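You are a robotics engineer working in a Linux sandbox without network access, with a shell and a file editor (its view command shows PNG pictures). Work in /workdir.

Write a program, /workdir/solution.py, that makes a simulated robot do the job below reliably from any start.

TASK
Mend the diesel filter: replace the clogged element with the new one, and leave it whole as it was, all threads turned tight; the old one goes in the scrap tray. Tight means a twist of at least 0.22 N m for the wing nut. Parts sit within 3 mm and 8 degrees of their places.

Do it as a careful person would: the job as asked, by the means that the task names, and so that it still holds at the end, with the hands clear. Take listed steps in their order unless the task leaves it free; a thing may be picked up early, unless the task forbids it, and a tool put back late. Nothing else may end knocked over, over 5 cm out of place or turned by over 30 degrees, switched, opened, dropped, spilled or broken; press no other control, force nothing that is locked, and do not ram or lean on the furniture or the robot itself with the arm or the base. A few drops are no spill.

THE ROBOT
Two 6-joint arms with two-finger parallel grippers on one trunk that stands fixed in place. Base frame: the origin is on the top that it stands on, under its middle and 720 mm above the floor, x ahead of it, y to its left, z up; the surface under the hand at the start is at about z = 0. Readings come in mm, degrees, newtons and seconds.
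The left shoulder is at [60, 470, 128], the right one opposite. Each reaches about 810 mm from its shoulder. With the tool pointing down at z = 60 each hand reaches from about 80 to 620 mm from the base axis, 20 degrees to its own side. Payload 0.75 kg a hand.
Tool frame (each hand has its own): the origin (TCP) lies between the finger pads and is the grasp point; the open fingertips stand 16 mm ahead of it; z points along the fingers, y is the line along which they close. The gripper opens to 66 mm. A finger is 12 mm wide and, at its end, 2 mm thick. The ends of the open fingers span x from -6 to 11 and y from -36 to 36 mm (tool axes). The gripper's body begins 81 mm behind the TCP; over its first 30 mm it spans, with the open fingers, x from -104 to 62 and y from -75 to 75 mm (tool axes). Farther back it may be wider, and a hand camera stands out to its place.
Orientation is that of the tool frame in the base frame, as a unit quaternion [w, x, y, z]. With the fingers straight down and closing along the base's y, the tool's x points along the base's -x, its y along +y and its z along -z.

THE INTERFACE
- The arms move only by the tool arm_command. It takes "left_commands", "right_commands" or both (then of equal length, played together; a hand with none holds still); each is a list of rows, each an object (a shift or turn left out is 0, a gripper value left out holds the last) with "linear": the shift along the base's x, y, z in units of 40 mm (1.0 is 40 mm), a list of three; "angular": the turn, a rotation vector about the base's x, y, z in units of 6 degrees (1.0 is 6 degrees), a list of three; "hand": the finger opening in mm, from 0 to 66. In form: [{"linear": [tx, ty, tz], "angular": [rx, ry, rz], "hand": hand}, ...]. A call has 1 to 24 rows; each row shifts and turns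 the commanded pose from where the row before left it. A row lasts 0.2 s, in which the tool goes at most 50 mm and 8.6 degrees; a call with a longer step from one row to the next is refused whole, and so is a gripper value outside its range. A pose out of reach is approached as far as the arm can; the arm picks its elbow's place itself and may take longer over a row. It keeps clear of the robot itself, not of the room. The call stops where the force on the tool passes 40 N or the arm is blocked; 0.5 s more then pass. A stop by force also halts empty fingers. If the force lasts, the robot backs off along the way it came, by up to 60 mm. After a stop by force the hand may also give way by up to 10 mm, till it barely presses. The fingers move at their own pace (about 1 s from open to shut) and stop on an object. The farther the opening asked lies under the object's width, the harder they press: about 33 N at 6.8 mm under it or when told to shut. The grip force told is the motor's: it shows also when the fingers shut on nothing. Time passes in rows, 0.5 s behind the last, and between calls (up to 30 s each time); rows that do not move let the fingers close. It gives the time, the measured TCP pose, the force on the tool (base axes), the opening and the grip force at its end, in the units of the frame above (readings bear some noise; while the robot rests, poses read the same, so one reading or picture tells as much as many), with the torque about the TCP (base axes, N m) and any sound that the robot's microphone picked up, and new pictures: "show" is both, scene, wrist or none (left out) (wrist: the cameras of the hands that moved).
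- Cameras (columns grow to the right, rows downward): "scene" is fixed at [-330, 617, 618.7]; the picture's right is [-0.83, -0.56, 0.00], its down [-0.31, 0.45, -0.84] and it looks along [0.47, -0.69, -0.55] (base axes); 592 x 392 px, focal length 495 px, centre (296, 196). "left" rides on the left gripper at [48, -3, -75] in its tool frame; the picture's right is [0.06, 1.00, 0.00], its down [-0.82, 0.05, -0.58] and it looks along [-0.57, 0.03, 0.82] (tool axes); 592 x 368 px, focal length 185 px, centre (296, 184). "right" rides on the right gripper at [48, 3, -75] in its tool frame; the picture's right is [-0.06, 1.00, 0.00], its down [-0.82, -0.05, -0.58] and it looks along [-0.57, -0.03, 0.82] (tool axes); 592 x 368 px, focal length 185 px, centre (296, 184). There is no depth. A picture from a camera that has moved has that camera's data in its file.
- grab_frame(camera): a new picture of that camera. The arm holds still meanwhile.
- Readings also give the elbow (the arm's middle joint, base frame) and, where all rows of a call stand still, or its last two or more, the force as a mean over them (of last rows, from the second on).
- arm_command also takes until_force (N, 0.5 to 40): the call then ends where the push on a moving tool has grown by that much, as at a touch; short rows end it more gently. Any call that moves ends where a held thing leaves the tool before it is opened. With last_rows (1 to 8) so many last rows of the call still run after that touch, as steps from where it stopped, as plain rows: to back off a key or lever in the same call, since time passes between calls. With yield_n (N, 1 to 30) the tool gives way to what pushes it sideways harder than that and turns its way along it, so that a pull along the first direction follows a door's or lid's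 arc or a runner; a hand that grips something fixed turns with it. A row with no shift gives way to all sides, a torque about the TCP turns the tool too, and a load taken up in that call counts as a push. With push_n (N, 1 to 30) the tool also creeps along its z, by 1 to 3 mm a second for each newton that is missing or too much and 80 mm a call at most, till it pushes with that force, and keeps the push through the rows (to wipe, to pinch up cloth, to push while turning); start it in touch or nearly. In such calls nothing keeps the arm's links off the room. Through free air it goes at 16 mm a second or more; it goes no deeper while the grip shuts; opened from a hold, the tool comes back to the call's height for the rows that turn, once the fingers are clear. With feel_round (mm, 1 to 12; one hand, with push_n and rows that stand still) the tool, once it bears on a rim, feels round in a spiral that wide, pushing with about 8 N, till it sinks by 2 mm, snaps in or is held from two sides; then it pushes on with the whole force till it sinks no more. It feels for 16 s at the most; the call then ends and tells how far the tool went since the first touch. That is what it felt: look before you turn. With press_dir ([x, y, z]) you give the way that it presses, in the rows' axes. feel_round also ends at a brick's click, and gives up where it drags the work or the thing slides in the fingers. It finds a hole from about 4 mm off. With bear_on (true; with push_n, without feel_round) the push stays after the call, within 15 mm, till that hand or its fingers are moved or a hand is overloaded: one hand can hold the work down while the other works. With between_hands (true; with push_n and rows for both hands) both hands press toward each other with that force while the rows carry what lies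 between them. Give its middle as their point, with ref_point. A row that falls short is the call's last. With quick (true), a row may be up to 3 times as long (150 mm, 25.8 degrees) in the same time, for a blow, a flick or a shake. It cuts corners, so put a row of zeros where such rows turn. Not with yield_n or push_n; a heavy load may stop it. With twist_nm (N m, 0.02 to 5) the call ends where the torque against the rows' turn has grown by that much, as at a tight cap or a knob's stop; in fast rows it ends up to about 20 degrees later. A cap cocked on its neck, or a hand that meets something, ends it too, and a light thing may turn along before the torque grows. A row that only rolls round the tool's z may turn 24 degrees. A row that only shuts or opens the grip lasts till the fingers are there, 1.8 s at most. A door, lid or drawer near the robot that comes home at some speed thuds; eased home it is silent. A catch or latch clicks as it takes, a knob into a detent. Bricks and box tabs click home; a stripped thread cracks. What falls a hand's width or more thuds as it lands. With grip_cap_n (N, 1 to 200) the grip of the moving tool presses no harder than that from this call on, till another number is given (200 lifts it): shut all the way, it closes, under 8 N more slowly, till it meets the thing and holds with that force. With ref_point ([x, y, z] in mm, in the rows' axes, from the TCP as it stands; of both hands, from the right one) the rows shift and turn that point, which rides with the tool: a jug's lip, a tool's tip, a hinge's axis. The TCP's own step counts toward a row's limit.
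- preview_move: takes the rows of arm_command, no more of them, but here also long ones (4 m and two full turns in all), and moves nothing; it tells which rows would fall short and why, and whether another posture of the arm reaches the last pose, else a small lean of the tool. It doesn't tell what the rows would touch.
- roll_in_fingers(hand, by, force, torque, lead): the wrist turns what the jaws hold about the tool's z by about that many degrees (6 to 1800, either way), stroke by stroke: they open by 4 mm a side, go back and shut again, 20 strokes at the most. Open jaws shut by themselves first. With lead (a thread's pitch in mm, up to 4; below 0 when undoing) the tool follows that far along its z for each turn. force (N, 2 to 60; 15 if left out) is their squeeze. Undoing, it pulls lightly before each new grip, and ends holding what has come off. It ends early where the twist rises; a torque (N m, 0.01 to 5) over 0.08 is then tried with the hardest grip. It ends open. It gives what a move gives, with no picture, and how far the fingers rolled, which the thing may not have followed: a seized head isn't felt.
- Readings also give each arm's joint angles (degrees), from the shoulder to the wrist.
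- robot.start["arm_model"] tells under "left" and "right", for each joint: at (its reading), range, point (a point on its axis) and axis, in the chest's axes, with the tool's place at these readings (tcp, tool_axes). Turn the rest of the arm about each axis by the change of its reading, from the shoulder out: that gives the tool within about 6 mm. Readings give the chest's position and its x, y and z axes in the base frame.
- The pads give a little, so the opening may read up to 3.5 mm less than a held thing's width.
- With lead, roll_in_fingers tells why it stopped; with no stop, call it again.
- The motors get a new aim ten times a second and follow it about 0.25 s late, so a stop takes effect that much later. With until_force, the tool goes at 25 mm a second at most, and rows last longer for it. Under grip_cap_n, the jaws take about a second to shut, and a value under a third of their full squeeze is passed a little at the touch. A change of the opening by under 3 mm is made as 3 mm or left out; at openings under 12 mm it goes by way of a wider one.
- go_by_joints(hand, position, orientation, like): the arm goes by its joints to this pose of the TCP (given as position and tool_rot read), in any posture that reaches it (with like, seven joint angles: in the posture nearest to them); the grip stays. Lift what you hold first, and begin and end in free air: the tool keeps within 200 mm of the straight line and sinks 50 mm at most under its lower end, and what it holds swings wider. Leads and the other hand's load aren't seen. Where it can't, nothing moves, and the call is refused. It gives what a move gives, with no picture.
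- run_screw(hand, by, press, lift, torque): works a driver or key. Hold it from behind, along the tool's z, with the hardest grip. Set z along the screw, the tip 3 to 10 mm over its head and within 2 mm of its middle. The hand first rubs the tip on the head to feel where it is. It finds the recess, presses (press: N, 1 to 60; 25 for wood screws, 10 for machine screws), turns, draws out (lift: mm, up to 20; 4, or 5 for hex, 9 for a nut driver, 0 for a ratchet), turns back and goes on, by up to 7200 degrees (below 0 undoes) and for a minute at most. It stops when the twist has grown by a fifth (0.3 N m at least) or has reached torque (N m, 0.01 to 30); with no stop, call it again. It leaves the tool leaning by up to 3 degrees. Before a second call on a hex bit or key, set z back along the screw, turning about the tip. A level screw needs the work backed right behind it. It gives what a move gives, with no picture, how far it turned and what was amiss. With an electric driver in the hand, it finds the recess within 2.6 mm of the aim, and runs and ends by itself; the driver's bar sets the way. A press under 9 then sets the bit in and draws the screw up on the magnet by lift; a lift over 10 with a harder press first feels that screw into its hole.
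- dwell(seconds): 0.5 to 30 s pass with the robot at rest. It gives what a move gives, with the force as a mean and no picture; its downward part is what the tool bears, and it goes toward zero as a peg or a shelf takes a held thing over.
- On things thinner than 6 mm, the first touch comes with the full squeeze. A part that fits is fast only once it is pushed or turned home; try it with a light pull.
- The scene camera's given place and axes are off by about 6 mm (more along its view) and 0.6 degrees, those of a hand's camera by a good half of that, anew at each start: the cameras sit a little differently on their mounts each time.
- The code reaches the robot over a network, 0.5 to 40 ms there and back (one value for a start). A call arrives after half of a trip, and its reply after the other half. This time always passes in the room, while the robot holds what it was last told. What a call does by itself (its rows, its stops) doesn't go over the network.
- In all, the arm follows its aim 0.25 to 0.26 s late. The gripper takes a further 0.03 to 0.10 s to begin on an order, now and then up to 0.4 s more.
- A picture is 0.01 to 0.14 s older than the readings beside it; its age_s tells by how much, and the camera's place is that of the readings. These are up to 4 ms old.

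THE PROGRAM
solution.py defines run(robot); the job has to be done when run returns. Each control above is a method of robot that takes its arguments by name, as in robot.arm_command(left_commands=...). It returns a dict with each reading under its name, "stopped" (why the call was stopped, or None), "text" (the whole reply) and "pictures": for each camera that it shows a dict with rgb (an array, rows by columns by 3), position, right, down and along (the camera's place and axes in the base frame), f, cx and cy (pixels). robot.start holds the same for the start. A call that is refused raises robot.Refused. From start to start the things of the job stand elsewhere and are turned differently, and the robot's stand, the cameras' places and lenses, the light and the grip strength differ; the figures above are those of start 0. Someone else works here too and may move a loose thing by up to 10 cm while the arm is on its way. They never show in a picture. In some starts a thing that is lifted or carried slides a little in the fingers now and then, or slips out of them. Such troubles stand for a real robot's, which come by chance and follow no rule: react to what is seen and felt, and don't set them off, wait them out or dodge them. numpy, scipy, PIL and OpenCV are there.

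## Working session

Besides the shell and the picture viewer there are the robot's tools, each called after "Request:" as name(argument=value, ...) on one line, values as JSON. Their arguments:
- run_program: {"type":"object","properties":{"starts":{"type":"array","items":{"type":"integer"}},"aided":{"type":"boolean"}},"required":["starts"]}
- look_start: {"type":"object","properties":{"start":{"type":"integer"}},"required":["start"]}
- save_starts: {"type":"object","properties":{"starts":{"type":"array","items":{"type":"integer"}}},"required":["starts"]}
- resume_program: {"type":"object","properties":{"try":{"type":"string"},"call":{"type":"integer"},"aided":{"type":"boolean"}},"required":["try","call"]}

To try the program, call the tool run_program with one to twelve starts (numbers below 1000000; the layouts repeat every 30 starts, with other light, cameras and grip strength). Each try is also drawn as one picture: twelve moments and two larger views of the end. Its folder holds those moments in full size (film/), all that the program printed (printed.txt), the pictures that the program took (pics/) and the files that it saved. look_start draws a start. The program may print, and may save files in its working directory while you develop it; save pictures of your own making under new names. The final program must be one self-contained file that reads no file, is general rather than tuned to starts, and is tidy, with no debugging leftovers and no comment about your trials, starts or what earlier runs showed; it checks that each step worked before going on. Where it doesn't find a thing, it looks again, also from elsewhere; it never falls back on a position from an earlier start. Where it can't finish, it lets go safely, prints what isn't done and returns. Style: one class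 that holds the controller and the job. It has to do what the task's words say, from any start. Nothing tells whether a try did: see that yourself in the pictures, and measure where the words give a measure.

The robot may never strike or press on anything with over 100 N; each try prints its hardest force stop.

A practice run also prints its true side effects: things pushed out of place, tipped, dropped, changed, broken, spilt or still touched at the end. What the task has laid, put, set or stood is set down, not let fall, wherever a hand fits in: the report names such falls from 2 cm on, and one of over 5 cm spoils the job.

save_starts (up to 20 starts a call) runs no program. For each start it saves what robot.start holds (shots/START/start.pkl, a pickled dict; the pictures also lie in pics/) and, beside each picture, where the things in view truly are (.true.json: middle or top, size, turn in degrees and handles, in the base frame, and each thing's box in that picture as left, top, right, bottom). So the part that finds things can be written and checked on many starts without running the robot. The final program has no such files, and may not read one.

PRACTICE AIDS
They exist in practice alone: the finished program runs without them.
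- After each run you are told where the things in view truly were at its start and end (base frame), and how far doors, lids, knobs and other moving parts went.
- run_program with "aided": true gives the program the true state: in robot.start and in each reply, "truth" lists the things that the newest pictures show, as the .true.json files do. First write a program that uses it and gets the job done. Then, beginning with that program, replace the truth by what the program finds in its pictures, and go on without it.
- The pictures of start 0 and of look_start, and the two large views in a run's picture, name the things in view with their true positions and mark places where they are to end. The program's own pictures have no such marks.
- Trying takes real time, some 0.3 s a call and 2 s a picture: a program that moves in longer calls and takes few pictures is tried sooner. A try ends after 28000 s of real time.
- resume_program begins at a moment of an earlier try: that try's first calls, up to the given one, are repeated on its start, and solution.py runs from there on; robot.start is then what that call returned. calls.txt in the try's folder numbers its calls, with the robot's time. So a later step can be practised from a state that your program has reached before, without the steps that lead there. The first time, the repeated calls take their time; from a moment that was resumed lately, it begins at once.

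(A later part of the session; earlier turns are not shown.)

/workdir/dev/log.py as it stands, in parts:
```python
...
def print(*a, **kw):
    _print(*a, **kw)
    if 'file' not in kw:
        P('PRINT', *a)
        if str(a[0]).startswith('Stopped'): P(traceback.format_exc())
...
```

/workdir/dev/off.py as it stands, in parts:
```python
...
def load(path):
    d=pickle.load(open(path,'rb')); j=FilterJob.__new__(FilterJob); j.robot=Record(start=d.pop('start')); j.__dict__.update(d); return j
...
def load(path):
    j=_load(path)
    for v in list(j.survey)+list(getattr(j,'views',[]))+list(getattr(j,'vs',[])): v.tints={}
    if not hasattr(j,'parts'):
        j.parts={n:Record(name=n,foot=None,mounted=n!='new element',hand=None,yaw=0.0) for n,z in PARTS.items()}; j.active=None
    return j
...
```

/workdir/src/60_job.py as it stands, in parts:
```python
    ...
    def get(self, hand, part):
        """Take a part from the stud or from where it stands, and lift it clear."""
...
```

View /workdir/runs/051_start221/film.png

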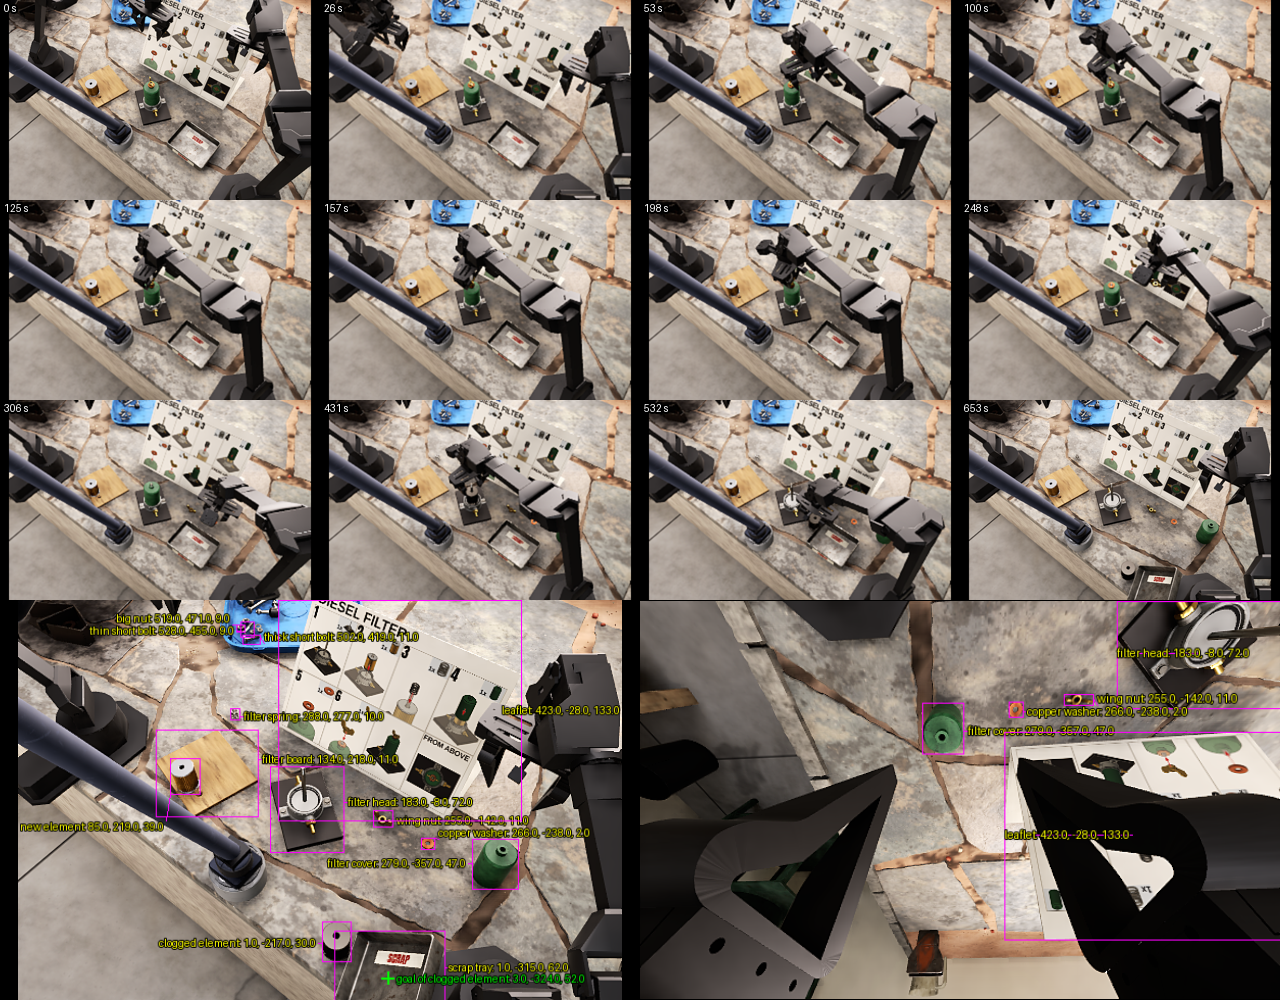

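```bash
cd /workdir; grep -n "old element" runs/051_start221/out.txt | cut -c1-200 | head -30; cat dev/log.py
```

```text
198:> scrap (old element) [call 309, 416 s]
199:  > take_off (right, old element) [call 309, 416 s]
203:    > grasp (right, old element, R) [call 315, 427 s]
206:      shut_on (right, old element) -> None | n1 at [178.29  -8.91  89.29] F [-1.0, 0.8, 5.9] w 42.8 g 32
208:PRINT Trying again: the old element has left the fingers.
209:> recover (old element) [call 332, 452 s]
210:  > search (old element) [call 333, 453 s]
221:    fit_part (old element, [ 158.24 -130.      0.  ]) -> [ 157.41 -130.73    0.  ] 
222:  plan_grip (right, old element) -> (R, 200.66) | n0 at [ 148.28 -132.89  117.45] F [0.0, 0.8, 3.1] w 65.9 g 0
223:  handy (old element) -> True 
224:> scrap (old element) [call 366, 506 s]
225:  > fetch (right, old element) [call 366, 506 s]
226:    plan_grip (right, old element) -> (R, 200.66) | n0 at [ 148.28 -132.89  117.45] F [0.0, 0.8, 3.1] w 65.9 g 0
230:    fit_part (old element, [ 157.41 -130.73    0.  ]) -> [ 157.33 -130.72    0.  ] 
231:    > grasp (right, old element, R) [call 375, 520 s]
234:      shut_on (right, old element) -> None | n1 at [ 156.65 -131.23   49.74] F [0.5, 0.6, 5.4] w 44.7 g 32
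236:    HELD old element thought 167.0 true 165.0 tilt 3
241:      HELD old element thought 168.3 true 166.0 tilt 3
243:      HELD old element thought 167.8 true 166.0 tilt 4
245:      HELD old element thought 167.2 true 164.0 tilt 4
249:      HELD old element thought 167.9 true 166.0 tilt 4
251:      HELD old element thought 168.4 true 166.0 tilt 4
253:      HELD old element thought 167.4 true 165.0 tilt 5
257:      HELD old element thought 167.6 true 165.0 tilt 4
259:      HELD old element thought 166.7 true 164.0 tilt 5
261:      HELD old element thought 166.6 true 163.0 tilt 5
263:PRINT Stopped: the scrap tray does not show. Not done: put the old element in the scrap tray; put on the new element; put on the spring; put on the cover; put on the washer; screw the wing nut tig
285:    parking_spot (right, old element, 0.16, False) -> (189.20, [  -4. -216.    0.], 14.16) | n0 at [ 116.4  -228.42  216.37] F [-0.1, 2.8, -0.7] w 44.1 g 32
287:      HELD old element thought 167.8 true 165.0 tilt 5
289:      spot_slide (view, old element) -> (0, [0.8 0.  4. ]) 
import sys, pickle, traceback, time
np.set_printoptions(precision=2, suppress=True, linewidth=200)
LOG = open('out.txt', 'w')
def P(*a): print(*a, file=LOG, flush=True)
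def short(a):
    if isinstance(a, Record): return getattr(a, 'name', 'view' if hasattr(a, 'rgb') else str(a.__dict__))
    if isinstance(a, np.ndarray): return 'R' if a.shape == (3, 3) else str(a)
    if isinstance(a, (float, np.floating)): return '%.2f' % a
    if isinstance(a, (list, tuple)): return '(' + ', '.join(short(b) for b in a[:6]) + ')'
    return str(a)
_print = print
def print(*a, **kw):
    _print(*a, **kw)
    if 'file' not in kw:
        P('PRINT', *a)
        if str(a[0]).startswith('Stopped'): P(traceback.format_exc())
class Counted:
    def __init__(s, r): s.r = r; s.start = r.start; s.Refused = r.Refused; s.n = 0; s.truth = None; s.trace = []
    def __getattr__(s, k):
        f = getattr(s.r, k)
        def g(**kw):
            s.n += 1; t0 = time.time(); o = f(**kw)
            s.trace.append(dict({a: b for a, b in o.items() if a not in ('pictures', 'text', 'truth')}, n=s.n, tool=k, real=time.time() - t0, rows=len(kw.get('left_commands') or kw.get('right_commands') or []), aims={h: a.aim for h, a in s.job.arms.items()}, stack=list(s.job.names)))
            if o.get('truth'): s.truth = o['truth']
            extra = [l for l in o['text'].split('\n') if ': ' not in l[:45] or 'sound' in l or 'heard' in l]
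            extra = [l for l in extra if l.strip() and 'joints allow' not in l and l != 'taken' and 'picture' not in l and '.png' not in l]
            if extra: P('      !! call', s.n, extra)
            return o
        return g
class Dev(FilterJob):
    depth = 0
    def look(s, hand):
        s.robot.truth = None
        v = FilterJob.look(s, hand); load = s.arms[hand].load
        v.truth = {t['name']: t for t in s.robot.truth or []}; v.call = s.robot.n; v.stack = list(s.names); v.stud = s.stud
        v.load = load and (load.name, load.held_foot.copy(), load.held_axis.copy()); v.feet = {p.name: (None if p.foot is None else p.foot.copy(), p.mounted) for p in s.parts.values()}
        s.views.append(v)
        for old in s.views[-12:-9]:
            if old.features is None: old.tints = {}
        if load:
            t = v.truth.get({'washer': 'copper washer', 'cover': 'filter cover', 'old element': 'clogged element'}.get(load.name, load.name)) or next((t for n, t in v.truth.items() if load.name.split()[0] in n), None)
            if t and 'foot_top_z' in t: P(' ' * 2 * s.depth + 'HELD %s thought %.1f true %.1f tilt %s' % (load.name, s.held_point(hand)[2], t['foot_top_z'][0], t['tilt']))
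        if s.stud is not None:
            P(' ' * 2 * s.depth + 'view %d call %d tcp' % (len(s.views) - 1, s.robot.n), v.tcp, '|', '; '.join('%s %s y%d t%d' % (n.split()[-1] if 'element' not in n else n[:3], [int(a) for a in t['centre']], t['yaw'], t['tilt']) for n, t in v.truth.items() if 'centre' in t and any(k in n for k in ('filter head', 'element', 'cover', 'washer', 'wing', 'spring'))))
        return v
    def recover(s, part):
        return FilterJob.recover(s, part)
    def twist(s, hand):
        t = FilterJob.twist(s, hand); q = s.fine_joints(hand); a = s.inverse(hand, *s.arms[hand].aim, q)
        P(' ' * 2 * s.depth + 'twist %.2f lag %.2f yaw %.1f w %.1f' % (t, (q - a)[5], s.yaw(hand), s.width(hand)), s.now[hand + '_ft_torque'][2]); return t
    def snapshot(s, name):
        d = {k: v for k, v in s.__dict__.items() if k not in ('robot', 'views', 'survey', 'matches', 'now')}
        s.snaps[name] = pickle.dumps({k: v for k, v in d.items() if k != 'snaps' and (k != 'ground')})
    def guesses(s, part, views, place):
        g = FilterJob.guesses(s, part, views, place)
        P(' ' * 2 * s.depth + 'guesses', '; '.join('%.2f %s L%d %s' % (p.odds, p.middle.round(), p.level, 'up' if p.axis[2] > .5 else 'lies') for p in g[:5])); return g
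    def spot_pose(s, part, views, around, reach, levels):
        p = FilterJob.spot_pose(s, part, views, around, reach, levels)
        if 3 < reach < 20: P(' ' * 2 * s.depth + 'pose %.2f %s L%d axis %s' % (p.odds, p.middle.round(1), p.level, p.axis))
        return p
def logged(name):
    f = getattr(Dev, name)
    def g(s, *a, **kw):
        pad = ' ' * 2 * s.depth; big = name in BIG
        if big: P(pad + '> %s %s [call %d, %.0f s]' % (name, short(a), s.robot.n, s.now['time_s'])); s.depth += 1; s.names.append(name + short(a))
        if name in SNAP: s.snapshot(s.robot.n)
        n0 = s.robot.n
        try: r = f(s, *a, **kw)
        finally:
            if big: s.depth -= 1; s.names.pop()
        tail = ''
        if a and isinstance(a[0], str) and a[0] in SIDE and not big:
            h = a[0]; p = s.pose(h)[0]; tail = '| n%d at %s F %s w %.1f g %.0f' % (s.robot.n - n0, p, s.now[h + '_force'], s.width(h), s.now[h + '_gripper_force'])
            if name == 'poise': tail += ' miss %s' % (p - a[1])
        if not big or r is not None and name != 'look_round': P(pad + '%s %s -> %s %s' % (name, short([b for b in a if not isinstance(b, list)]) if not big else '', short(r), tail))
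        return r
    setattr(Dev, name, g)
BIG = 'survey_table find_things strip scrap mount unscrew_nut start_nut tighten_nut fetch find_tip slide_home fasten set_down take_off grasp grip_nut recover search inspect look_round withdraw find_tray empty_hand rescue'.split()
SNAP = 'strip scrap mount fasten'.split()
for n in BIG + 'poise sink shut_on let_go fit_held fit_stud fit_part spot_tray spot_filter wing_direction nut_is_free plan_parking turn_nut plan_rescue handy spot_slide parking_spot plan_grip'.split():
    if hasattr(FilterJob, n): logged(n)
def finish(j):
    for v in j.views + j.survey:
        v.tints = {}
        if v.features: v.features.descriptors = None
    d = {k: v for k, v in j.__dict__.items() if k != 'robot'}; d['start'] = j.robot.start; d['trace'] = j.robot.trace
    pickle.dump(d, open('state.pkl', 'wb'))
def run(robot):
    j = Dev(Counted(robot)); j.views = []; j.names = []; j.snaps = {}; j.robot.job = j
    try: j.run()
    except Exception: P(traceback.format_exc()); print(traceback.format_exc()[-300:])
    P('END', j.robot.n, j.now['time_s'])
    finish(j)
```

```bash
cd /workdir; grep -v "^ *pose 0" runs/051_start221/out.txt | cut -c1-210 | sed -E 's/ +/ /g; s/ \]/]/g; s/\[ /[/g; s/-> None//' | tail -120
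```

```text
 shut_on (left, spring)  | n1 at [176.58 -7.97 119.73] F [0.3, -1.5, 6.0] w 16.0 g 32
 > set_down (left, [284. 276. 0.], 4.09) [call 286, 393 s]
 HELD spring thought 170.8 true 171.0 tilt 0
 view 37 call 291 tcp [283.92 273.89 190.51] | head [183, -8, 72] y-128 t0; new [85, 219, 39] y37 t0; spring [286, 275, 181] y-47 t0; cover [279, -357, 47] y167 t0; washer [266, -238, 2] y-19 t0; nut [255, -
 fit_held (view, spring) -> ([-0.22 0.37 20.63], [0.03 0. -1.], 0.67) 
 sink (left, 26.63) -> False | n2 at [284.1 275.34 26.05] F [0.0, 0.3, 2.3] w 16.0 g 32
 sink (left, 6.63) -> True | n9 at [284. 275.49 18.9] F [-2.2, 0.8, 10.7] w 16.0 g 32
 let_go (left)  | n2 at [283.87 275.21 19.13] F [0.9, 0.2, -1.9] w 34.0 g 0
 view 38 call 309 tcp [283.6 275.92 73.15] | head [183, -8, 72] y-128 t0; new [85, 219, 39] y37 t0; spring [288, 277, 10] y-47 t0; cover [279, -357, 47] y167 t0; washer [266, -238, 2] y-19 t0; nut [255, -1
 pose 2.14 [285. 275.9] L0 axis [0. 0. 1.]
 fit_part (spring, [285.03 275.89 0.]) -> [283.17 275.55 -0.] 
> scrap (old element) [call 309, 416 s]
 > take_off (right, old element) [call 309, 416 s]
RSS 311 cpu 41
 view 39 call 315 tcp [177.82 -8.1 189.02] | head [183, -8, 72] y-128 t0; new [85, 219, 39] y37 t0; spring [288, 277, 10] y-47 t0; cover [279, -357, 47] y167 t0; washer [266, -238, 2] y-19 t0; nut [255, -1
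 fit_stud ([177.47 -8.21]) -> ([177.85 -8.93], 1.00) 
 > grasp (right, old element, R) [call 315, 427 s]
 poise (right, [177.85 -8.93 122.], R)  | n8 at [177.94 -8.86 122.09] F [-0.8, -1.9, 1.0] w 61.9 g 0 miss [0.09 0.08 0.09]
 sink (right, 91.00) -> False | n3 at [177.9 -8.77 89.69] F [0.1, -0.6, 2.4] w 61.9 g 0
 shut_on (right, old element)  | n1 at [178.29 -8.91 89.29] F [-1.0, 0.8, 5.9] w 42.8 g 32
 !! call 331 ['heard: thud']
PRINT Trying again: the old element has left the fingers.
> recover (old element) [call 332, 452 s]
 > search (old element) [call 333, 453 s]
 > look_round (right, [142.84 -153.8]) [call 333, 453 s]
 view 40 call 338 tcp [149.45 -158.88 190.69] | head [183, -8, 72] y-128 t0; new [85, 219, 39] y37 t0; spring [288, 277, 10] y-47 t0; cover [279, -357, 47] y167 t0; washer [266, -238, 2] y-19 t0; nut [25
 view 41 call 343 tcp [144.88 -146.26 190.29] | head [183, -8, 72] y-128 t0; new [85, 219, 39] y37 t0; spring [288, 277, 10] y-47 t0; cover [279, -357, 47] y167 t0; washer [266, -238, 2] y-19 t0; nut [25
 view 42 call 348 tcp [134.81 -154.88 189.81] | head [183, -8, 72] y-128 t0; new [85, 219, 39] y37 t0; spring [288, 277, 10] y-47 t0; cover [279, -357, 47] y167 t0; washer [266, -238, 2] y-19 t0; nut [25
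 guesses 2.04 [157. -131.] L4 up; 2.01 [157. -130.] L0 up; 1.03 [236. -308.] L0 up; 0.98 [105. -127.] L0 lies; 0.96 [167. -194.] L0 lies
 > look_round (right, [156.84 -131.4], 109) [call 348, 471 s]
 view 43 call 354 tcp [164.19 -135.87 118.39] | head [183, -8, 72] y-128 t0; new [85, 219, 39] y37 t0; spring [288, 277, 10] y-47 t0; cover [279, -357, 47] y167 t0; washer [266, -238, 2] y-19 t0; nut [25
 view 44 call 360 tcp [159.65 -122.88 118.31] | head [183, -8, 72] y-128 t0; new [85, 219, 39] y37 t0; spring [288, 277, 10] y-47 t0; cover [279, -357, 47] y167 t0; washer [266, -238, 2] y-19 t0; nut [25
 view 45 call 366 tcp [148.28 -132.89 117.45] | head [183, -8, 72] y-128 t0; new [85, 219, 39] y37 t0; spring [288, 277, 10] y-47 t0; cover [279, -357, 47] y167 t0; washer [266, -238, 2] y-19 t0; nut [25
 pose 1.77 [158.2 -130.] L0 axis [0. 0. 1.]
 fit_part (old element, [158.24 -130. 0.]) -> [157.41 -130.73 0.] 
 plan_grip (right, old element) -> (R, 200.66) | n0 at [148.28 -132.89 117.45] F [0.0, 0.8, 3.1] w 65.9 g 0
 handy (old element) -> True 
> scrap (old element) [call 366, 506 s]
 > fetch (right, old element) [call 366, 506 s]
 plan_grip (right, old element) -> (R, 200.66) | n0 at [148.28 -132.89 117.45] F [0.0, 0.8, 3.1] w 65.9 g 0
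 view 46 call 372 tcp [157.36 -129.81 189.81] | head [183, -8, 72] y-128 t0; new [85, 219, 39] y37 t0; spring [288, 277, 10] y-47 t0; cover [279, -357, 47] y167 t0; washer [266, -238, 2] y-19 t0; nut [255,
 view 47 call 375 tcp [157.48 -131.44 115.5] | head [183, -8, 72] y-128 t0; new [85, 219, 39] y37 t0; spring [288, 277, 10] y-47 t0; cover [279, -357, 47] y167 t0; washer [266, -238, 2] y-19 t0; nut [255,
 pose 1.61 [157.4 -130.7] L0 axis [0. 0. 1.]
 fit_part (old element, [157.41 -130.73 0.]) -> [157.33 -130.72 0.] 
 > grasp (right, old element, R) [call 375, 520 s]
 poise (right, [157.33 -130.72 82.], R)  | n2 at [157.21 -130.42 82.02] F [0.5, 0.8, 2.0] w 61.9 g 0 miss [-0.11 0.3 0.02]
 sink (right, 51.00) -> False | n3 at [156.74 -130.71 50.84] F [-0.7, 0.5, 2.8] w 61.9 g 0
 shut_on (right, old element)  | n1 at [156.65 -131.23 49.74] F [0.5, 0.6, 5.4] w 44.7 g 32
 > find_tray (right) [call 385, 541 s]
 HELD old element thought 167.0 true 165.0 tilt 3
 view 48 call 387 tcp [125.38 -229.56 216.74] | head [183, -8, 72] y-128 t0; new [85, 219, 39] y37 t0; spring [288, 277, 10] y-47 t0; cover [279, -357, 47] y167 t0; washer [266, -238, 2] y-19 t0; nut [255,
 spot_tray ([-95. -447.5], (440, 440)) -> ({'middle': array([140. , -227.5]), 'yaw': 99}, 0.31) 
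 > look_round (right, [125. -227.5]) [call 387, 542 s]
RSS 328 cpu 51
 HELD old element thought 168.3 true 166.0 tilt 3
 view 49 call 393 tcp [131.9 -232.48 218.01] | head [183, -8, 72] y-128 t0; new [85, 219, 39] y37 t0; spring [288, 277, 10] y-47 t0; cover [279, -357, 47] y167 t0; washer [266, -238, 2] y-19 t0; nut [25
 HELD old element thought 167.8 true 166.0 tilt 4
 view 50 call 398 tcp [127.2 -219.27 217.56] | head [183, -8, 72] y-128 t0; new [85, 219, 39] y37 t0; spring [288, 277, 10] y-47 t0; cover [279, -357, 47] y167 t0; washer [266, -238, 2] y-19 t0; nut [25
 HELD old element thought 167.2 true 164.0 tilt 4
 view 51 call 403 tcp [116.11 -228.19 216.92] | head [183, -8, 72] y-128 t0; new [85, 219, 39] y37 t0; spring [288, 277, 10] y-47 t0; cover [279, -357, 47] y167 t0; washer [266, -238, 2] y-19 t0; nut [25
 spot_tray ([-95. -447.5], (440, 440)) -> ({'middle': array([167.5, -217.5]), 'yaw': 9}, 0.18) 
 > look_round (right, [125. -227.5]) [call 403, 560 s]
 HELD old element thought 167.9 true 166.0 tilt 4
 view 52 call 410 tcp [131.79 -231.6 217.67] | head [183, -8, 72] y-128 t0; new [85, 219, 39] y37 t0; spring [288, 277, 10] y-47 t0; cover [279, -357, 47] y167 t0; washer [266, -238, 2] y-19 t0; nut [25
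 HELD old element thought 168.4 true 166.0 tilt 4
 view 53 call 415 tcp [126.81 -219.36 218.11] | head [183, -8, 72] y-128 t0; new [85, 219, 39] y37 t0; spring [288, 277, 10] y-47 t0; cover [279, -357, 47] y167 t0; washer [266, -238, 2] y-19 t0; nut [25
 HELD old element thought 167.4 true 165.0 tilt 5
 view 54 call 420 tcp [116.81 -228.33 217.12] | head [183, -8, 72] y-128 t0; new [85, 219, 39] y37 t0; spring [288, 277, 10] y-47 t0; cover [279, -357, 47] y167 t0; washer [266, -238, 2] y-19 t0; nut [25
 spot_tray ([-95. -447.5], (440, 440)) -> ({'middle': array([170., -230.]), 'yaw': 9}, 0.18) 
 > look_round (right, [125. -227.5]) [call 420, 584 s]
 HELD old element thought 167.6 true 165.0 tilt 4
 view 55 call 426 tcp [131.41 -232.21 217.38] | head [183, -8, 72] y-128 t0; new [85, 219, 39] y37 t0; spring [288, 277, 10] y-47 t0; cover [279, -357, 47] y167 t0; washer [266, -238, 2] y-19 t0; nut [25
 HELD old element thought 166.7 true 164.0 tilt 5
 view 56 call 431 tcp [126.12 -220.24 216.43] | head [183, -8, 72] y-128 t0; new [85, 219, 39] y37 t0; spring [288, 277, 10] y-47 t0; cover [279, -357, 47] y167 t0; washer [266, -238, 2] y-19 t0; nut [25
 HELD old element thought 166.6 true 163.0 tilt 5
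 view 57 call 437 tcp [116.4 -228.42 216.37] | head [183, -8, 72] y-128 t0; new [85, 219, 39] y37 t0; spring [288, 277, 10] y-47 t0; cover [279, -357, 47] y167 t0; washer [266, -238, 2] y-19 t0; nut [25
PRINT Stopped: the scrap tray does not show. Not done: put the old element in the scrap tray; put on the new element; put on the spring; put on the cover; put on the washer; screw the wing nut tight; see that t
Traceback (most recent call last):
 File "solution.py", line 1736, in run
 self.persist(steps[0][0], self.parts[steps[0][1]])
 ~~~~~~~~~~~~^^^^^^^^^^^^^^^^^^^^^^^^^^^^^^^^^^^^^^
 File "solution.py", line 1711, in persist
 return step(part)
 File "solution.py", line 1815, in g
 try: r = f(s, *a, **kw)
 ~^^^^^^^^^^^^^
 File "solution.py", line 1623, in scrap
 if not self.find_tray(hand):
 ~~~~~~~~~~~~~~^^^^^^
 File "solution.py", line 1815, in g
 try: r = f(s, *a, **kw)
 ~^^^^^^^^^^^^^
 File "solution.py", line 1193, in find_tray
 raise Trouble('the scrap tray does not show')
<run_path>.Trouble: the scrap tray does not show

> withdraw () [call 437, 608 s]
 > empty_hand (right) [call 437, 608 s]
 parking_spot (right, old element, 0.16, False) -> (189.20, [-4. -216. 0.], 14.16) | n0 at [116.4 -228.42 216.37] F [-0.1, 2.8, -0.7] w 44.1 g 32
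 > set_down (right, [-4. -216. 0.], 14.16) [call 437, 608 s]
 HELD old element thought 167.8 true 165.0 tilt 5
 view 58 call 443 tcp [-3.45 -214.46 217.57] | head [183, -8, 72] y-128 t0; new [85, 219, 39] y37 t0; spring [288, 277, 10] y-47 t0; cover [279, -357, 47] y167 t0; washer [266, -238, 2] y-19 t0; nut [25
 spot_slide (view, old element) -> (0, [0.8 0. 4.]) 
 fit_held (view, old element) -> ([-0.84 -0.03 52.81], [0.01 0. -1.], 0.50) 
PRINT While withdrawing: the old element has shifted in the fingers.
 > empty_hand (right) [call 445, 624 s]
 parking_spot (right, old element, -0.53, False) -> (189.20, [-4. -216. 0.], 14.16) | n0 at [-5.28 -216.28 77.21] F [0.4, 0.6, 1.5] w 41.4 g 32
 > set_down (right, [-4. -216. 0.], 14.16) [call 445, 624 s]
RSS 317 cpu 60
 HELD old element thought 165.5 true 161.0 tilt 2
 view 59 call 450 tcp [-3.13 -215.49 218.33] | head [183, -8, 72] y-128 t0; new [85, 219, 39] y37 t0; spring [288, 277, 10] y-47 t0; cover [279, -357, 47] y167 t0; washer [266, -238, 2] y-19 t0; nut [25
 spot_slide (view, old element) -> (2, [0.8 0. 5.]) 
 fit_held (view, old element) -> ([1.52 0. 57.07], [-0.01 0. -1.], 0.78) 
 sink (right, 63.08) -> False | n2 at [-3.6 -215.95 62.69] F [0.5, 0.1, 1.9] w 41.2 g 31
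 sink (right, 43.08) -> True | n5 at [-3.81 -215.54 59.56] F [-0.7, -1.8, 11.1] w 41.2 g 31
 let_go (right)  | n2 at [-3.83 -216.07 59.78] F [0.0, 0.0, -2.5] w 62.2 g 0
 view 60 call 464 tcp [-4.35 -215.67 114.93] | head [183, -8, 72] y-128 t0; new [85, 219, 39] y37 t0; spring [288, 277, 10] y-47 t0; cover [279, -357, 47] y167 t0; washer [266, -238, 2] y-19 t0; nut [25
 pose 1.75 [-4.5 -216.2] L0 axis [0. 0. 1.]
 fit_part (old element, [-4.48 -216.19 0.]) -> [-5.56 -216.39 0.] 
END 466 652.6
```

```bash
cd /workdir; cat > /tmp/a.py <<'E'
exec(open('/workdir/dev/off.py').read())
j=load('/workdir/runs/051_start221/state.pkl')
for i in (39,40,45,47,48,49,57,58,59,60):
    v=j.views[i]; t=v.truth
    print(i, {n:(t[n].get('centre'),t[n].get('tilt'),t[n].get('yaw')) for n in ('scrap tray','clogged element') if n in t})
ims=[cv2.resize(j.views[i].rgb,None,fx=1,fy=1) for i in (45,47,48,49,58,60)]
im=np.vstack([np.hstack(ims[k:k+2]) for k in (0,2,4)])
cv2.imwrite('/tmp/m.png',im[...,::-1])
for t in j.trace:
    if 378<=t['n']<=388: print(t['n'],t['right_position'],t['right_force'],t['right_ft_torque'],t['right_gripper_width'])
E
python3 /tmp/a.py
```

```text
39 {'scrap tray': ([134.0, -229.0, 18.0], 0, -92.0), 'clogged element': ([183.0, -8.0, 70.0], 0, -128.0)}
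40 {'scrap tray': ([134.0, -231.0, 18.0], 0, -93.0), 'clogged element': ([163.0, -130.0, 30.0], 0, -172.0)}
45 {'scrap tray': ([134.0, -231.0, 18.0], 0, -93.0), 'clogged element': ([163.0, -130.0, 30.0], 0, -172.0)}
47 {'scrap tray': ([134.0, -231.0, 18.0], 0, -93.0), 'clogged element': ([163.0, -130.0, 30.0], 0, -172.0)}
48 {'scrap tray': ([134.0, -326.0, 183.0], 1, -74.0), 'clogged element': ([130.0, -227.0, 196.0], 3, -163.0)}
49 {'scrap tray': ([64.0, -295.0, 184.0], 1, -124.0), 'clogged element': ([138.0, -230.0, 198.0], 3, 146.0)}
57 {'scrap tray': ([137.0, -132.0, 179.0], 3, 96.0), 'clogged element': ([123.0, -229.0, 196.0], 5, 6.0)}
58 {'scrap tray': ([2.0, -311.0, 181.0], 3, -76.0), 'clogged element': ([1.0, -213.0, 197.0], 5, -165.0)}
59 {'scrap tray': ([1.0, -318.0, 63.0], 42, -75.0), 'clogged element': ([2.0, -215.0, 192.0], 2, -166.0)}
60 {'scrap tray': ([1.0, -316.0, 63.0], 41, -74.0), 'clogged element': ([1.0, -217.0, 30.0], 0, -165.0)}
378 [155.6, -122.4, 66.5] [0.3, -0.4, 2.2] [-0.11, 0.08, -0.03] 61.9
379 [155.2, -123.4, 52.0] [0.0, 1.0, 2.4] [-0.1, 0.05, 0.0] 61.9
380 [155.3, -123.2, 50.4] [-0.7, 0.5, 2.8] [-0.16, 0.05, 0.0] 61.9
381 [155.2, -123.7, 49.3] [0.5, 0.6, 5.4] [-0.04, 0.07, -0.03] 44.7
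382 [154.9, -123.0, 214.9] [0.3, 0.9, -5.6] [0.3, -0.05, 0.01] 44.3
383 [155.1, -123.1, 216.1] [0.2, 4.4, -2.1] [0.03, -0.01, 0.02] 44.3
384 [155.1, -123.1, 216.3] [1.5, 2.9, -4.6] [0.08, -0.04, 0.01] 44.1
385 [124.5, -220.3, 216.0] [1.9, 4.0, -1.1] [0.31, -0.02, -0.02] 44.1
386 [124.0, -221.6, 215.7] [1.1, 2.3, -2.4] [0.26, -0.05, -0.06] 44.1Traceback (most recent call last):
  File "/tmp/a.py", line 10, in <module>
    if 378<=t['n']<=388: print(t['n'],t['right_position'],t['right_force'],t['right_ft_torque'],t['right_gripper_width'])
                                      ~^^^^^^^^^^^^^^^^^^
KeyError: 'right_position'
```

View /tmp/m.png

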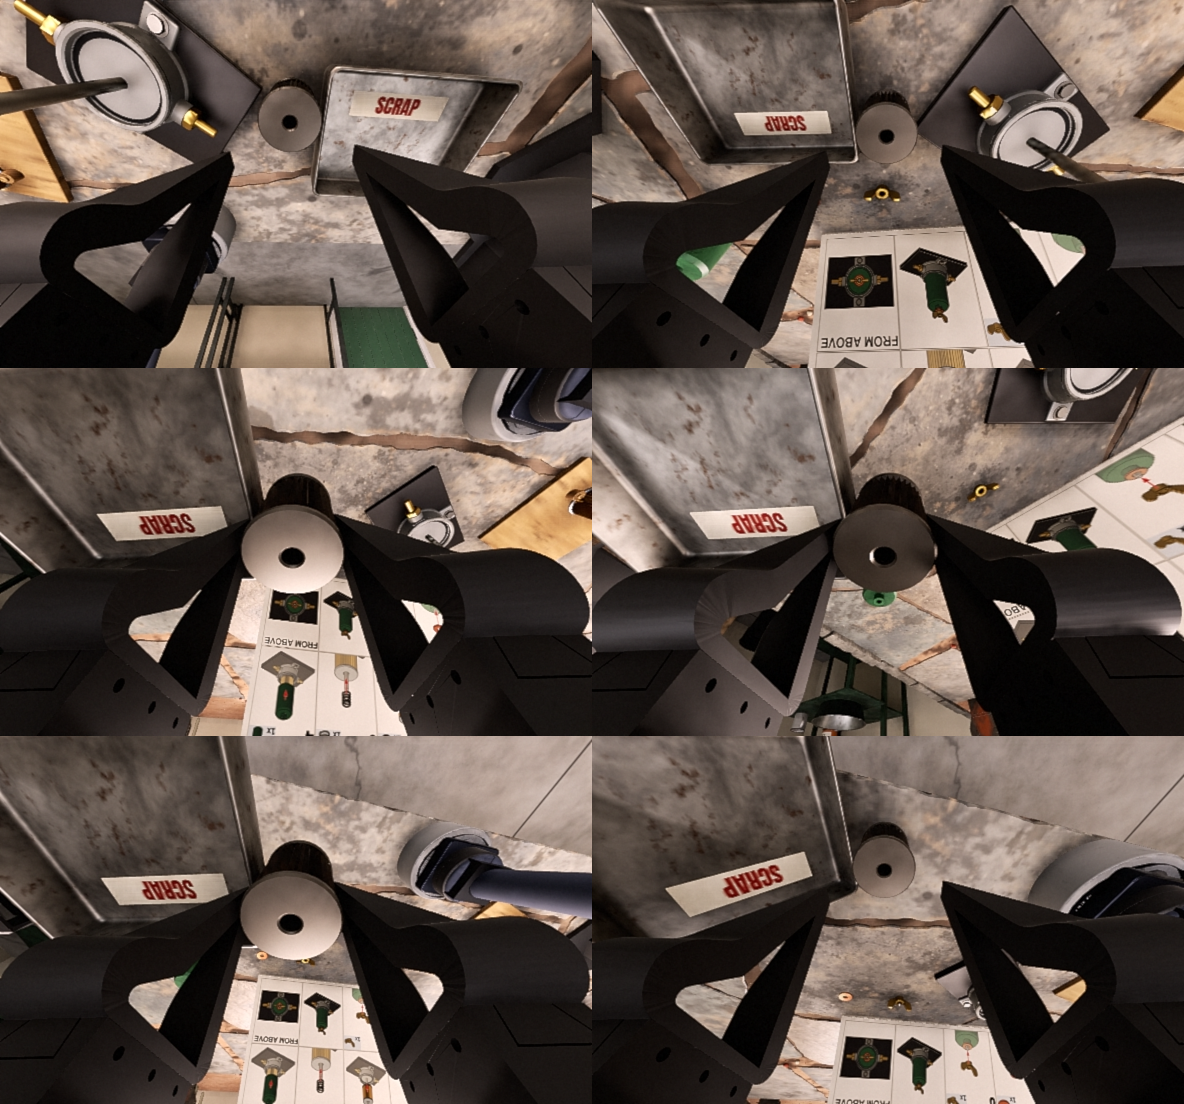

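```bash
cd /workdir; cat src/00_head.py src/05_init.py; for p in "old element" "new element" cover spring washer "wing nut"; do echo "$p"; grep -h "shut_on (.*$p" runs/04[0-9]_*/out.txt runs/05*/out.txt | sed -E 's/.* w ([0-9.]+) g.*/\1/' | python3 -c "
import sys,numpy as np
a=np.array([float(x) for x in sys.stdin]); print(len(a), np.percentile(a,[0,1,5,25,50,75,95,99,100]), np.sort(a)[-6:])"; done
```

```text
"""Mend the diesel filter: strip it, scrap the clogged element, fit the new one and close it again.

Lengths are in mm and angles in degrees. Poses are true ones in the base frame: the readings are
corrected by joint offsets and camera mounts that are measured from pictures of the table top.
"""
from itertools import product
from types import SimpleNamespace as Record

import cv2
import numpy as np
from scipy.spatial.transform import Rotation

DOWN = np.diag([-1.0, 1.0, -1.0])
UP = np.array([0.0, 0.0, 1.0])
SIDE = {'left': 1.0, 'right': -1.0}
STAND_BY = {hand: np.array([235, side * 335, 295]) for hand, side in SIDE.items()}

STUD_TOP = 143.0
PITCH = 1.25
TIGHT = 0.22                # N m that the task asks of the wing nut
TIGHTEN_TO = 0.32           # N m that the nut is given, so that it surely has that much
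TRAVEL = 190.0              # height at which an empty hand clears the whole filter
WRIST_REACH = 574.0
LEAST_BEND = 14.0           # with less than this at the elbow, the arm is straight or overstretched
LEANS = (-36, -18, 0, 22, 44)  # the first and the last are the most that a hand can lean just over the table
RIGHTS_ITSELF = 25.0        # a part that is let go with less tilt than this comes to stand
MAST_LEAN = 0.22            # the robot's mast goes back by so much for each mm of height

# Each part, with heights counted from its foot:
#   seat, gate           height of the foot on the filter, and where the part's hole meets the stud's tip
#   girth                height of its axis when it lies
#   hold, grip           height of the point that the pads take, and of the TCP in an upright grip
#   width                what the shut jaws read on it
#   stands, lies, sits   the least likeness at which pictures are taken to show it so; it sits on the stud
FIGURES = 'seat gate height radius girth hold grip width opening tint stands lies sits'.split()
PARTS = {
    'wing nut': (137, 143, 21, 23, 8, 17, 22.5, 43.0, 58, 'brass', 0.5, 0.36, 0.5),
    'washer': (134, 143, 3, 12, 12, 1.5, 16, 22.2, 40, 'copper', 0.5, 0.58, 0.6),
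    'cover': (40, 62, 94, 29, 29, 62, 70, 56.6, 66, 'green', 0.55, 0.48, 0.34),
    'spring': (100, 143, 19, 8, 8, 11, 21, 15.8, 34, None, 0.35, 0.33, 0.36),
    'old element': (40, 143, 60, 23, 22, 44, 51, 42.5, 62, None, 0.42, 0.44, 0.42),
    'new element': (40, 143, 60, 23, 22, 44, 51, 42.0, 62, None, 0.42, 0.44, 0.42),
}
WING = np.array([(8.5, 2), (19.5, 7.5), (22.3, 14), (21.5, 20.5), (14, 21), (8.5, 10.5)])    # outward and upward
FAINT = 0.1                 # an edge with less contrast than this does not count
TINTS = {'light': (1 / 3, 1 / 3, 1 / 3), 'green': (-2.1, 3.5, -1.4), 'copper': (3.5, -3.5, 0), 'wood': (1.05, 2.45, -3.5),
         'red': (1.4, -2.1, 0)}
SPIRAL = [0.9 * np.sqrt(k) * np.array([np.cos(2.4 * k), np.sin(2.4 * k)]) for k in range(22)]


def turn(axis, degrees):
    return Rotation.from_euler(axis, degrees, degrees=True).as_matrix()


def pointing_down(yaw, lean=0.0):
    """Tool axes for a yaw, with the wrist leant toward the camera's side about the closing line."""
    return turn('z', yaw) @ turn('y', -lean) @ DOWN


def upright_lean(axis):
    """The lean at which an axis, given in the tool's frame, points up."""
    return np.degrees(np.arctan2(-axis[0], -axis[2]))


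def excess_lean(lean):
    """How far a lean is beyond those that a hand can have just over the table."""
    return max(0.0, LEANS[0] - lean, lean - LEANS[-1])


def upright(pose):
    return pose.axis[2] > 0.95


def from_vector(degrees):
    return Rotation.from_rotvec(np.radians(degrees)).as_matrix()


def to_vector(matrix):
    return np.degrees(Rotation.from_matrix(matrix).as_rotvec())


def nearest_rotation(matrix):
    u, _, v = np.linalg.svd(np.asarray(matrix, float))
    return u @ v


def wrap(degrees, period=360.0):
    return (degrees + period / 2) % period - period / 2


def skew(v):
    out = np.zeros(v.shape[:-1] + (3, 3))
    out[..., 2, 1], out[..., 0, 2], out[..., 1, 0] = v[..., 0], v[..., 1], v[..., 2]
    return out - np.swapaxes(out, -1, -2)


class Trouble(Exception):
    """A step could not be done."""


class Mishap(Trouble):
    """A step went wrong in a way that another try may mend."""


class FilterJob:
    def __init__(self, robot):
        self.robot, self.now = robot, robot.start
        self.arms = {hand: self.arm_model(hand) for hand in SIDE}
        self.parts = {name: Record(name=name, foot=None, axis=UP, yaw=0.0, mounted=name != 'new element', fell=False,
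                                   just_found=False, rescues=0, **dict(zip(FIGURES, figures))) for name, figures in PARTS.items()}
        self.survey, self.matches, self.white, self.tried = [], [], {}, []
        self.stud = self.tray = self.ground = self.active = None

old element
71 [41.   41.   41.   41.3  41.8  42.95 43.25 43.72 44.7 ] [43.2 43.2 43.3 43.3 43.3 44.7]
new element
70 [40.9   40.9   41.045 41.3   41.9   42.875 43.    43.031 43.1  ] [43.  43.  43.  43.  43.  43.1]
cover
155 [56.2   56.254 56.3   56.5   56.7   57.15  57.4   57.5   57.5  ] [57.4 57.5 57.5 57.5 57.5 57.5]
spring
140 [13.    14.751 15.3   15.5   15.65  16.    16.1   16.261 16.3  ] [16.1 16.2 16.2 16.2 16.3 16.3]
washer
137 [21.  21.1 21.1 21.2 21.3 22.6 22.9 23.  23. ] [22.9 22.9 23.  23.  23.  23. ]
wing nut
1120 [41.6 41.9 42.2 42.6 42.9 43.4 43.5 43.6 43.7] [43.7 43.7 43.7 43.7 43.7 43.7]
```

```bash
cd /workdir; cat src/20_motion.py; sed -n 275,318p src/60_job.py; cat dev/ed.py
```

```text
    # ------------------------------------------------------------------ motion

    def fine_joints(self, hand):
        """Joint angles as read, sharpened by the finer reading of the tool's pose."""
        joints = self.read_joints(hand, self.now)
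        position, rot = self.read_pose(hand, self.now)
        tcp, axes, jacobian = self.forward(hand, joints)
        miss = np.r_[position - tcp, to_vector(rot @ axes.T)]
        return joints + np.linalg.solve(jacobian.T @ jacobian + np.eye(6), jacobian.T @ miss)

    def softness(self, hand, joints):
        """How far each joint sags under its aim, and the half width of its friction band."""
        lever = -self.forward(hand, joints)[2][2]
        return (np.array([0, 0.15 * lever[1] - 0.22, 0.45, 0, 0.12 * lever[4], 0]),
                np.array([0.14, 0.091 * lever[1], 0.39, 0.17, 0.22, 0.17]))

    def guess_aim(self, hand):
        joints = self.fine_joints(hand)
        self.arms[hand].aim = self.forward(hand, joints - self.softness(hand, joints)[0])[:2]

    def take_aim(self, hand, shift=0.0):
        """Send the arm by its joints to the aim that it is thought to have, or so far off it; this makes the aim exact."""
        position, rot = self.arms[hand].aim
        quaternion, like = np.round(Rotation.from_matrix(rot).as_quat(), 3), list(self.now[hand + '_joint angles'])
        like[3] = max(like[3], 2 * LEAST_BEND)
        for aside in ([0, 0, 0], [0, SIDE[hand] * 20, 5]):
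            target = np.round(position + shift + aside, 1)
            try:
                reply = self.robot.go_by_joints(hand=hand, position=list(target), like=like,
                                                orientation=list(np.roll(quaternion, 1)))
            except self.robot.Refused:
                continue
            self.arms[hand].aim = target, Rotation.from_quat(quaternion).as_matrix()
            return self.heed(hand, reply)

    def command(self, hand, aims, opening=None):
        """Lead the arm's aim through the given poses, in steps rounded as the robot rounds them."""
        arm = self.arms[hand]
        for first in range(0, len(aims), 24):
            (position, rot), rows = arm.aim, []
            for after, after_rot in aims[first:first + 24]:
                shift, swing = np.round(after - position, 1), np.round(to_vector(after_rot @ rot.T), 2)
                rows.append({'linear': list(shift / 40), 'angular': list(swing / 6)})
                position, rot = position + shift, from_vector(swing) @ rot
            if opening is not None and first == 0:
                rows[0]['hand'] = float(opening)
            try:
                reply = self.robot.arm_command(**{hand + '_commands': rows})
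            except self.robot.Refused as refusal:
                self.guess_aim(hand)
                arm.goal = self.pose(hand)
                raise Mishap('a move was refused: %s' % refusal)
            arm.aim = position, rot
            self.heed(hand, reply)

    def heed(self, hand, reply):
        """Take in the readings after a move; a stop, a shortfall or a change in the grip is a mishap."""
        arm, fault, self.now = self.arms[hand], reply['stopped'], reply
        if fault:
            for each in SIDE:
                self.arms[each].aim = self.read_pose(each, reply)
        elif any('out of reach' in reading for reading in reply):
            fault = 'out of reach'
            self.guess_aim(hand)
        if fault:
            arm.goal = self.pose(hand)
        if arm.load is not None and abs(self.width(hand) - arm.load.held_width) > 3:
            self.now, part = self.robot.dwell(seconds=1), arm.load
            part.held_width = self.width(hand)
            if part.held_width > 1.5:
                raise Mishap('the %s has shifted in the fingers' % part.name)
            part.foot, part.fell, arm.load = np.r_[self.pose(hand)[0][:2], 0], True, None
            raise Mishap('the %s has left the fingers' % part.name)
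        if fault:
            raise Mishap('the %s arm did not get there: %s' % (hand, fault))

    def wait(self, hand, opening=None):
        self.command(hand, [self.arms[hand].aim], opening)

    def width(self, hand):
        return self.now[hand + '_gripper_width']

    def set_fingers(self, hand, opening):
        """Open the fingers, or shut them with 0, and wait until they stand."""
        self.wait(hand, opening=opening)
        for _ in range(4):
            if (abs(self.width(hand) - opening) < 3) if opening else (self.now[hand + '_gripper_force'] > 15):
                return
            self.wait(hand)

    def follow(self, hand, poses, onward=False, opening=None):
        """Take the tool through true poses, leading each joint by its sag and its friction.

        Onward, it goes on from where the last path should have ended, without minding the readings.
        """
        arm = self.arms[hand]
        if onward:
            joints, lead = arm.planned
        else:
            joints = self.fine_joints(hand)
            sag, band = self.softness(hand, joints)
            aimed = self.inverse(hand, *arm.aim, joints)
            lead = np.zeros(6) if aimed is None else np.clip(aimed + sag - joints, -1.3 * band, 1.3 * band)
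        aims = []
        for position, rot in poses:
            true = self.inverse(hand, position, rot, joints + arm.errors[:6])
            if true is None:
                raise Mishap('the %s hand cannot reach %s' % (hand, np.round(position)))
            step = true - arm.errors[:6] - joints
            joints = joints + step
            sag, band = self.softness(hand, joints)
            lead = lead + np.clip(np.abs(step) / 0.06, 0, 1) * (np.sign(step) * band - lead)
            aims.append(self.forward(hand, joints - sag + lead)[:2])
        arm.goal, arm.planned = poses[-1], (joints, lead)
        self.command(hand, aims, opening)

    def line(self, hand, start, end, step=25.0):
        """Poses along the straight way between two poses, within the wrist's roll."""
        (yaw, swing), (end_yaw, end_swing) = self.yaw_and_swing(hand, *start), self.yaw_and_swing(hand, *end)
        angle = abs(end_yaw - yaw) + np.linalg.norm(end_swing - swing)
        count = int(np.ceil(max(np.linalg.norm(end[0] - start[0]) / step, angle / 7, 1e-6)))
        return [(start[0] + share * (end[0] - start[0]),
                 turn('z', yaw + share * (end_yaw - yaw)) @ from_vector(swing + share * (end_swing - swing)) @ DOWN)
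                for share in np.arange(1, count + 1) / count]

    def move(self, hand, position, rot, step=25.0):
        self.follow(hand, self.line(hand, self.pose(hand), (np.asarray(position, float), rot), step))

    def glide(self, hand, shift, step=3.0):
        """Shift the tool onward from its last goal."""
        position, rot = self.arms[hand].goal
        self.follow(hand, self.line(hand, (position, rot), (position + shift, rot), step), onward=True)

    def poise(self, hand, position, rot, drop=8.0, within=0.4):
        """Come down onto a pose from just above it, and again with a bias until it is met closely."""
        bias = np.zeros(3)
        for attempt in range(5):
            self.move(hand, position + bias + drop * UP, rot, step=4.0 if attempt else 15.0)
            self.move(hand, position + bias, rot, step=drop / 3)
            miss = self.pose(hand)[0] - position
            if np.linalg.norm(miss[:2]) < within * (1 + attempt / 4) and abs(miss[2]) < 2.5:
                break
            bias -= 0.7 * miss

    def sink(self, hand, z, stride=1.0):
        """Lower the tool onward to height z, or until it rests on something; tells whether it rests."""
        shortfalls = [0.0]
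        while self.pose(hand)[0][2] > z + 0.4:
            height = self.pose(hand)[0][2]
            depth = min(stride, max(height - z, 0.7))
            self.glide(hand, -depth * UP, step=max(1.0, stride / 5))
            shortfalls.append(depth - height + self.pose(hand)[0][2])
            shortfall, push = np.cumsum(shortfalls[:-9:-1]).max() - 0.08 * stride, self.now[hand + '_force'][2]
            if shortfall > 6 or shortfall > 3.5 and push > 4.5 or shortfall > 1 and push > 7:
                return True
        return False

    def rise(self, hand, z, step=10.0):
        """Straight up, over the last goal, to height z; gently at first."""
        position, rot = self.pose(hand)[0], self.arms[hand].goal[1]
        heights = np.r_[position[2] + np.array([1.5, 4, 8]), np.arange(position[2] + 8 + step, z, step)]
        if z > position[2] + 1:
            self.follow(hand, [(np.r_[position[:2], height], rot) for height in np.r_[heights[heights < z], z]])

    def roll(self, hand, angle, climb=0.0):
        """Turn only the wrist's last joint; above 0 it is counterclockwise seen from above."""
        position, rot = self.arms[hand].aim
        count = int(np.ceil(abs(angle) / 15))
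        self.command(hand, [(position + share * climb * UP, rot @ turn('z', -share * angle))
                            for share in np.arange(1, count + 1) / count])
        self.arms[hand].goal = self.pose(hand)

    def look(self, hand):
        """A fresh view from a hand's camera, once the arm has come to rest."""
        self.wait(hand)
        picture = self.robot.grab_frame(camera=hand)
        return self.make_view(hand, {**self.now, **picture})

        self.travel(hand, self.stud, rot)
        self.find_stud(hand)
        if part.gate < STUD_TOP:
            self.poise(hand, *self.held_pose(part, rot, np.r_[self.stud, STUD_TOP + 4]), within=1.0)
            if self.lower(hand, part.gate + 14, stride=20):
                raise Mishap('the %s does not go over the element' % part.name)
        for offset in SPIRAL[:14]:
            self.poise(hand, *self.held_pose(part, rot, np.r_[self.stud + offset, part.gate + 5]), drop=5)
            if not self.lower(hand, part.gate - 6) or part.name == 'wing nut':
                return
            self.check_hold(hand, self.look(hand))
            if self.held_point(hand)[2] > part.gate + 4:
                break
            self.rise(hand, self.pose(hand)[0][2] + 6)
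        raise Mishap('the %s does not go over the stud' % part.name)

    def slide_home(self, hand, rot):
        """Lower a part that is on the stud to its seat; where it catches, swing its other end in a spiral."""
        part, hole = self.arms[hand].load, STUD_TOP - self.arms[hand].load.gate
        xy = self.held_point(hand, hole)[:2]
        for offset in SPIRAL[1:12]:
            if not self.lower(hand, part.seat + 10, stride=12):
                self.lower(hand, part.seat - 8)
            if self.held_point(hand)[2] > part.seat + 3.5:
                self.check_hold(hand, self.look(hand))
            height = self.held_point(hand)[2]
            if height < part.seat + 3.5:
                return
            self.rise(hand, self.pose(hand)[0][2] + 4)
            slant = offset / part.height * (part.height > 50)
            foot = np.r_[xy - hole * slant + 0.5 * offset * (part.height < 50), height + 3]
            self.poise(hand, *self.held_pose(part, rot, foot, slant), drop=2, within=0.6)
        raise Mishap('the %s does not go down to its seat' % part.name)

    # ------------------------------------------------------------------ the wing nut

    def nut_yaws(self, hand):
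        """The half turn in which the gripper's long side stays away from the mast."""
        return -SIDE[hand] * 10 - 90, -SIDE[hand] * 10 + 90

    def reach_nut(self, hand, least_yaw):
        """Bring the open hand over the nut on the stud; gives the yaw, from the least one on, that takes its wings."""
        nut, (low, high), views = self.parts['wing nut'], self.nut_yaws(hand), []
        for yaw in (low + 15, high - 15):
def sub(p, a, b, n=1):
    s=open(p).read(); assert s.count(a)>=1, (p,a); open(p,'w').write(s.replace(a,b) if n==0 else s.replace(a,b,n))
def between(p, a, b, new):
    s=open(p).read(); i=s.index(a); k=s.index(b,i) if b else len(s); open(p,'w').write(s[:i]+new+s[k:])
H,I,K,M,C,F,N,P,J=['/workdir/src/'+n for n in '00_head.py 05_init.py 10_kin.py 20_motion.py 30_calib.py 40_fit.py 50_find.py 55_plan.py 60_job.py'.split()]
L='/workdir/dev/log.py'
```

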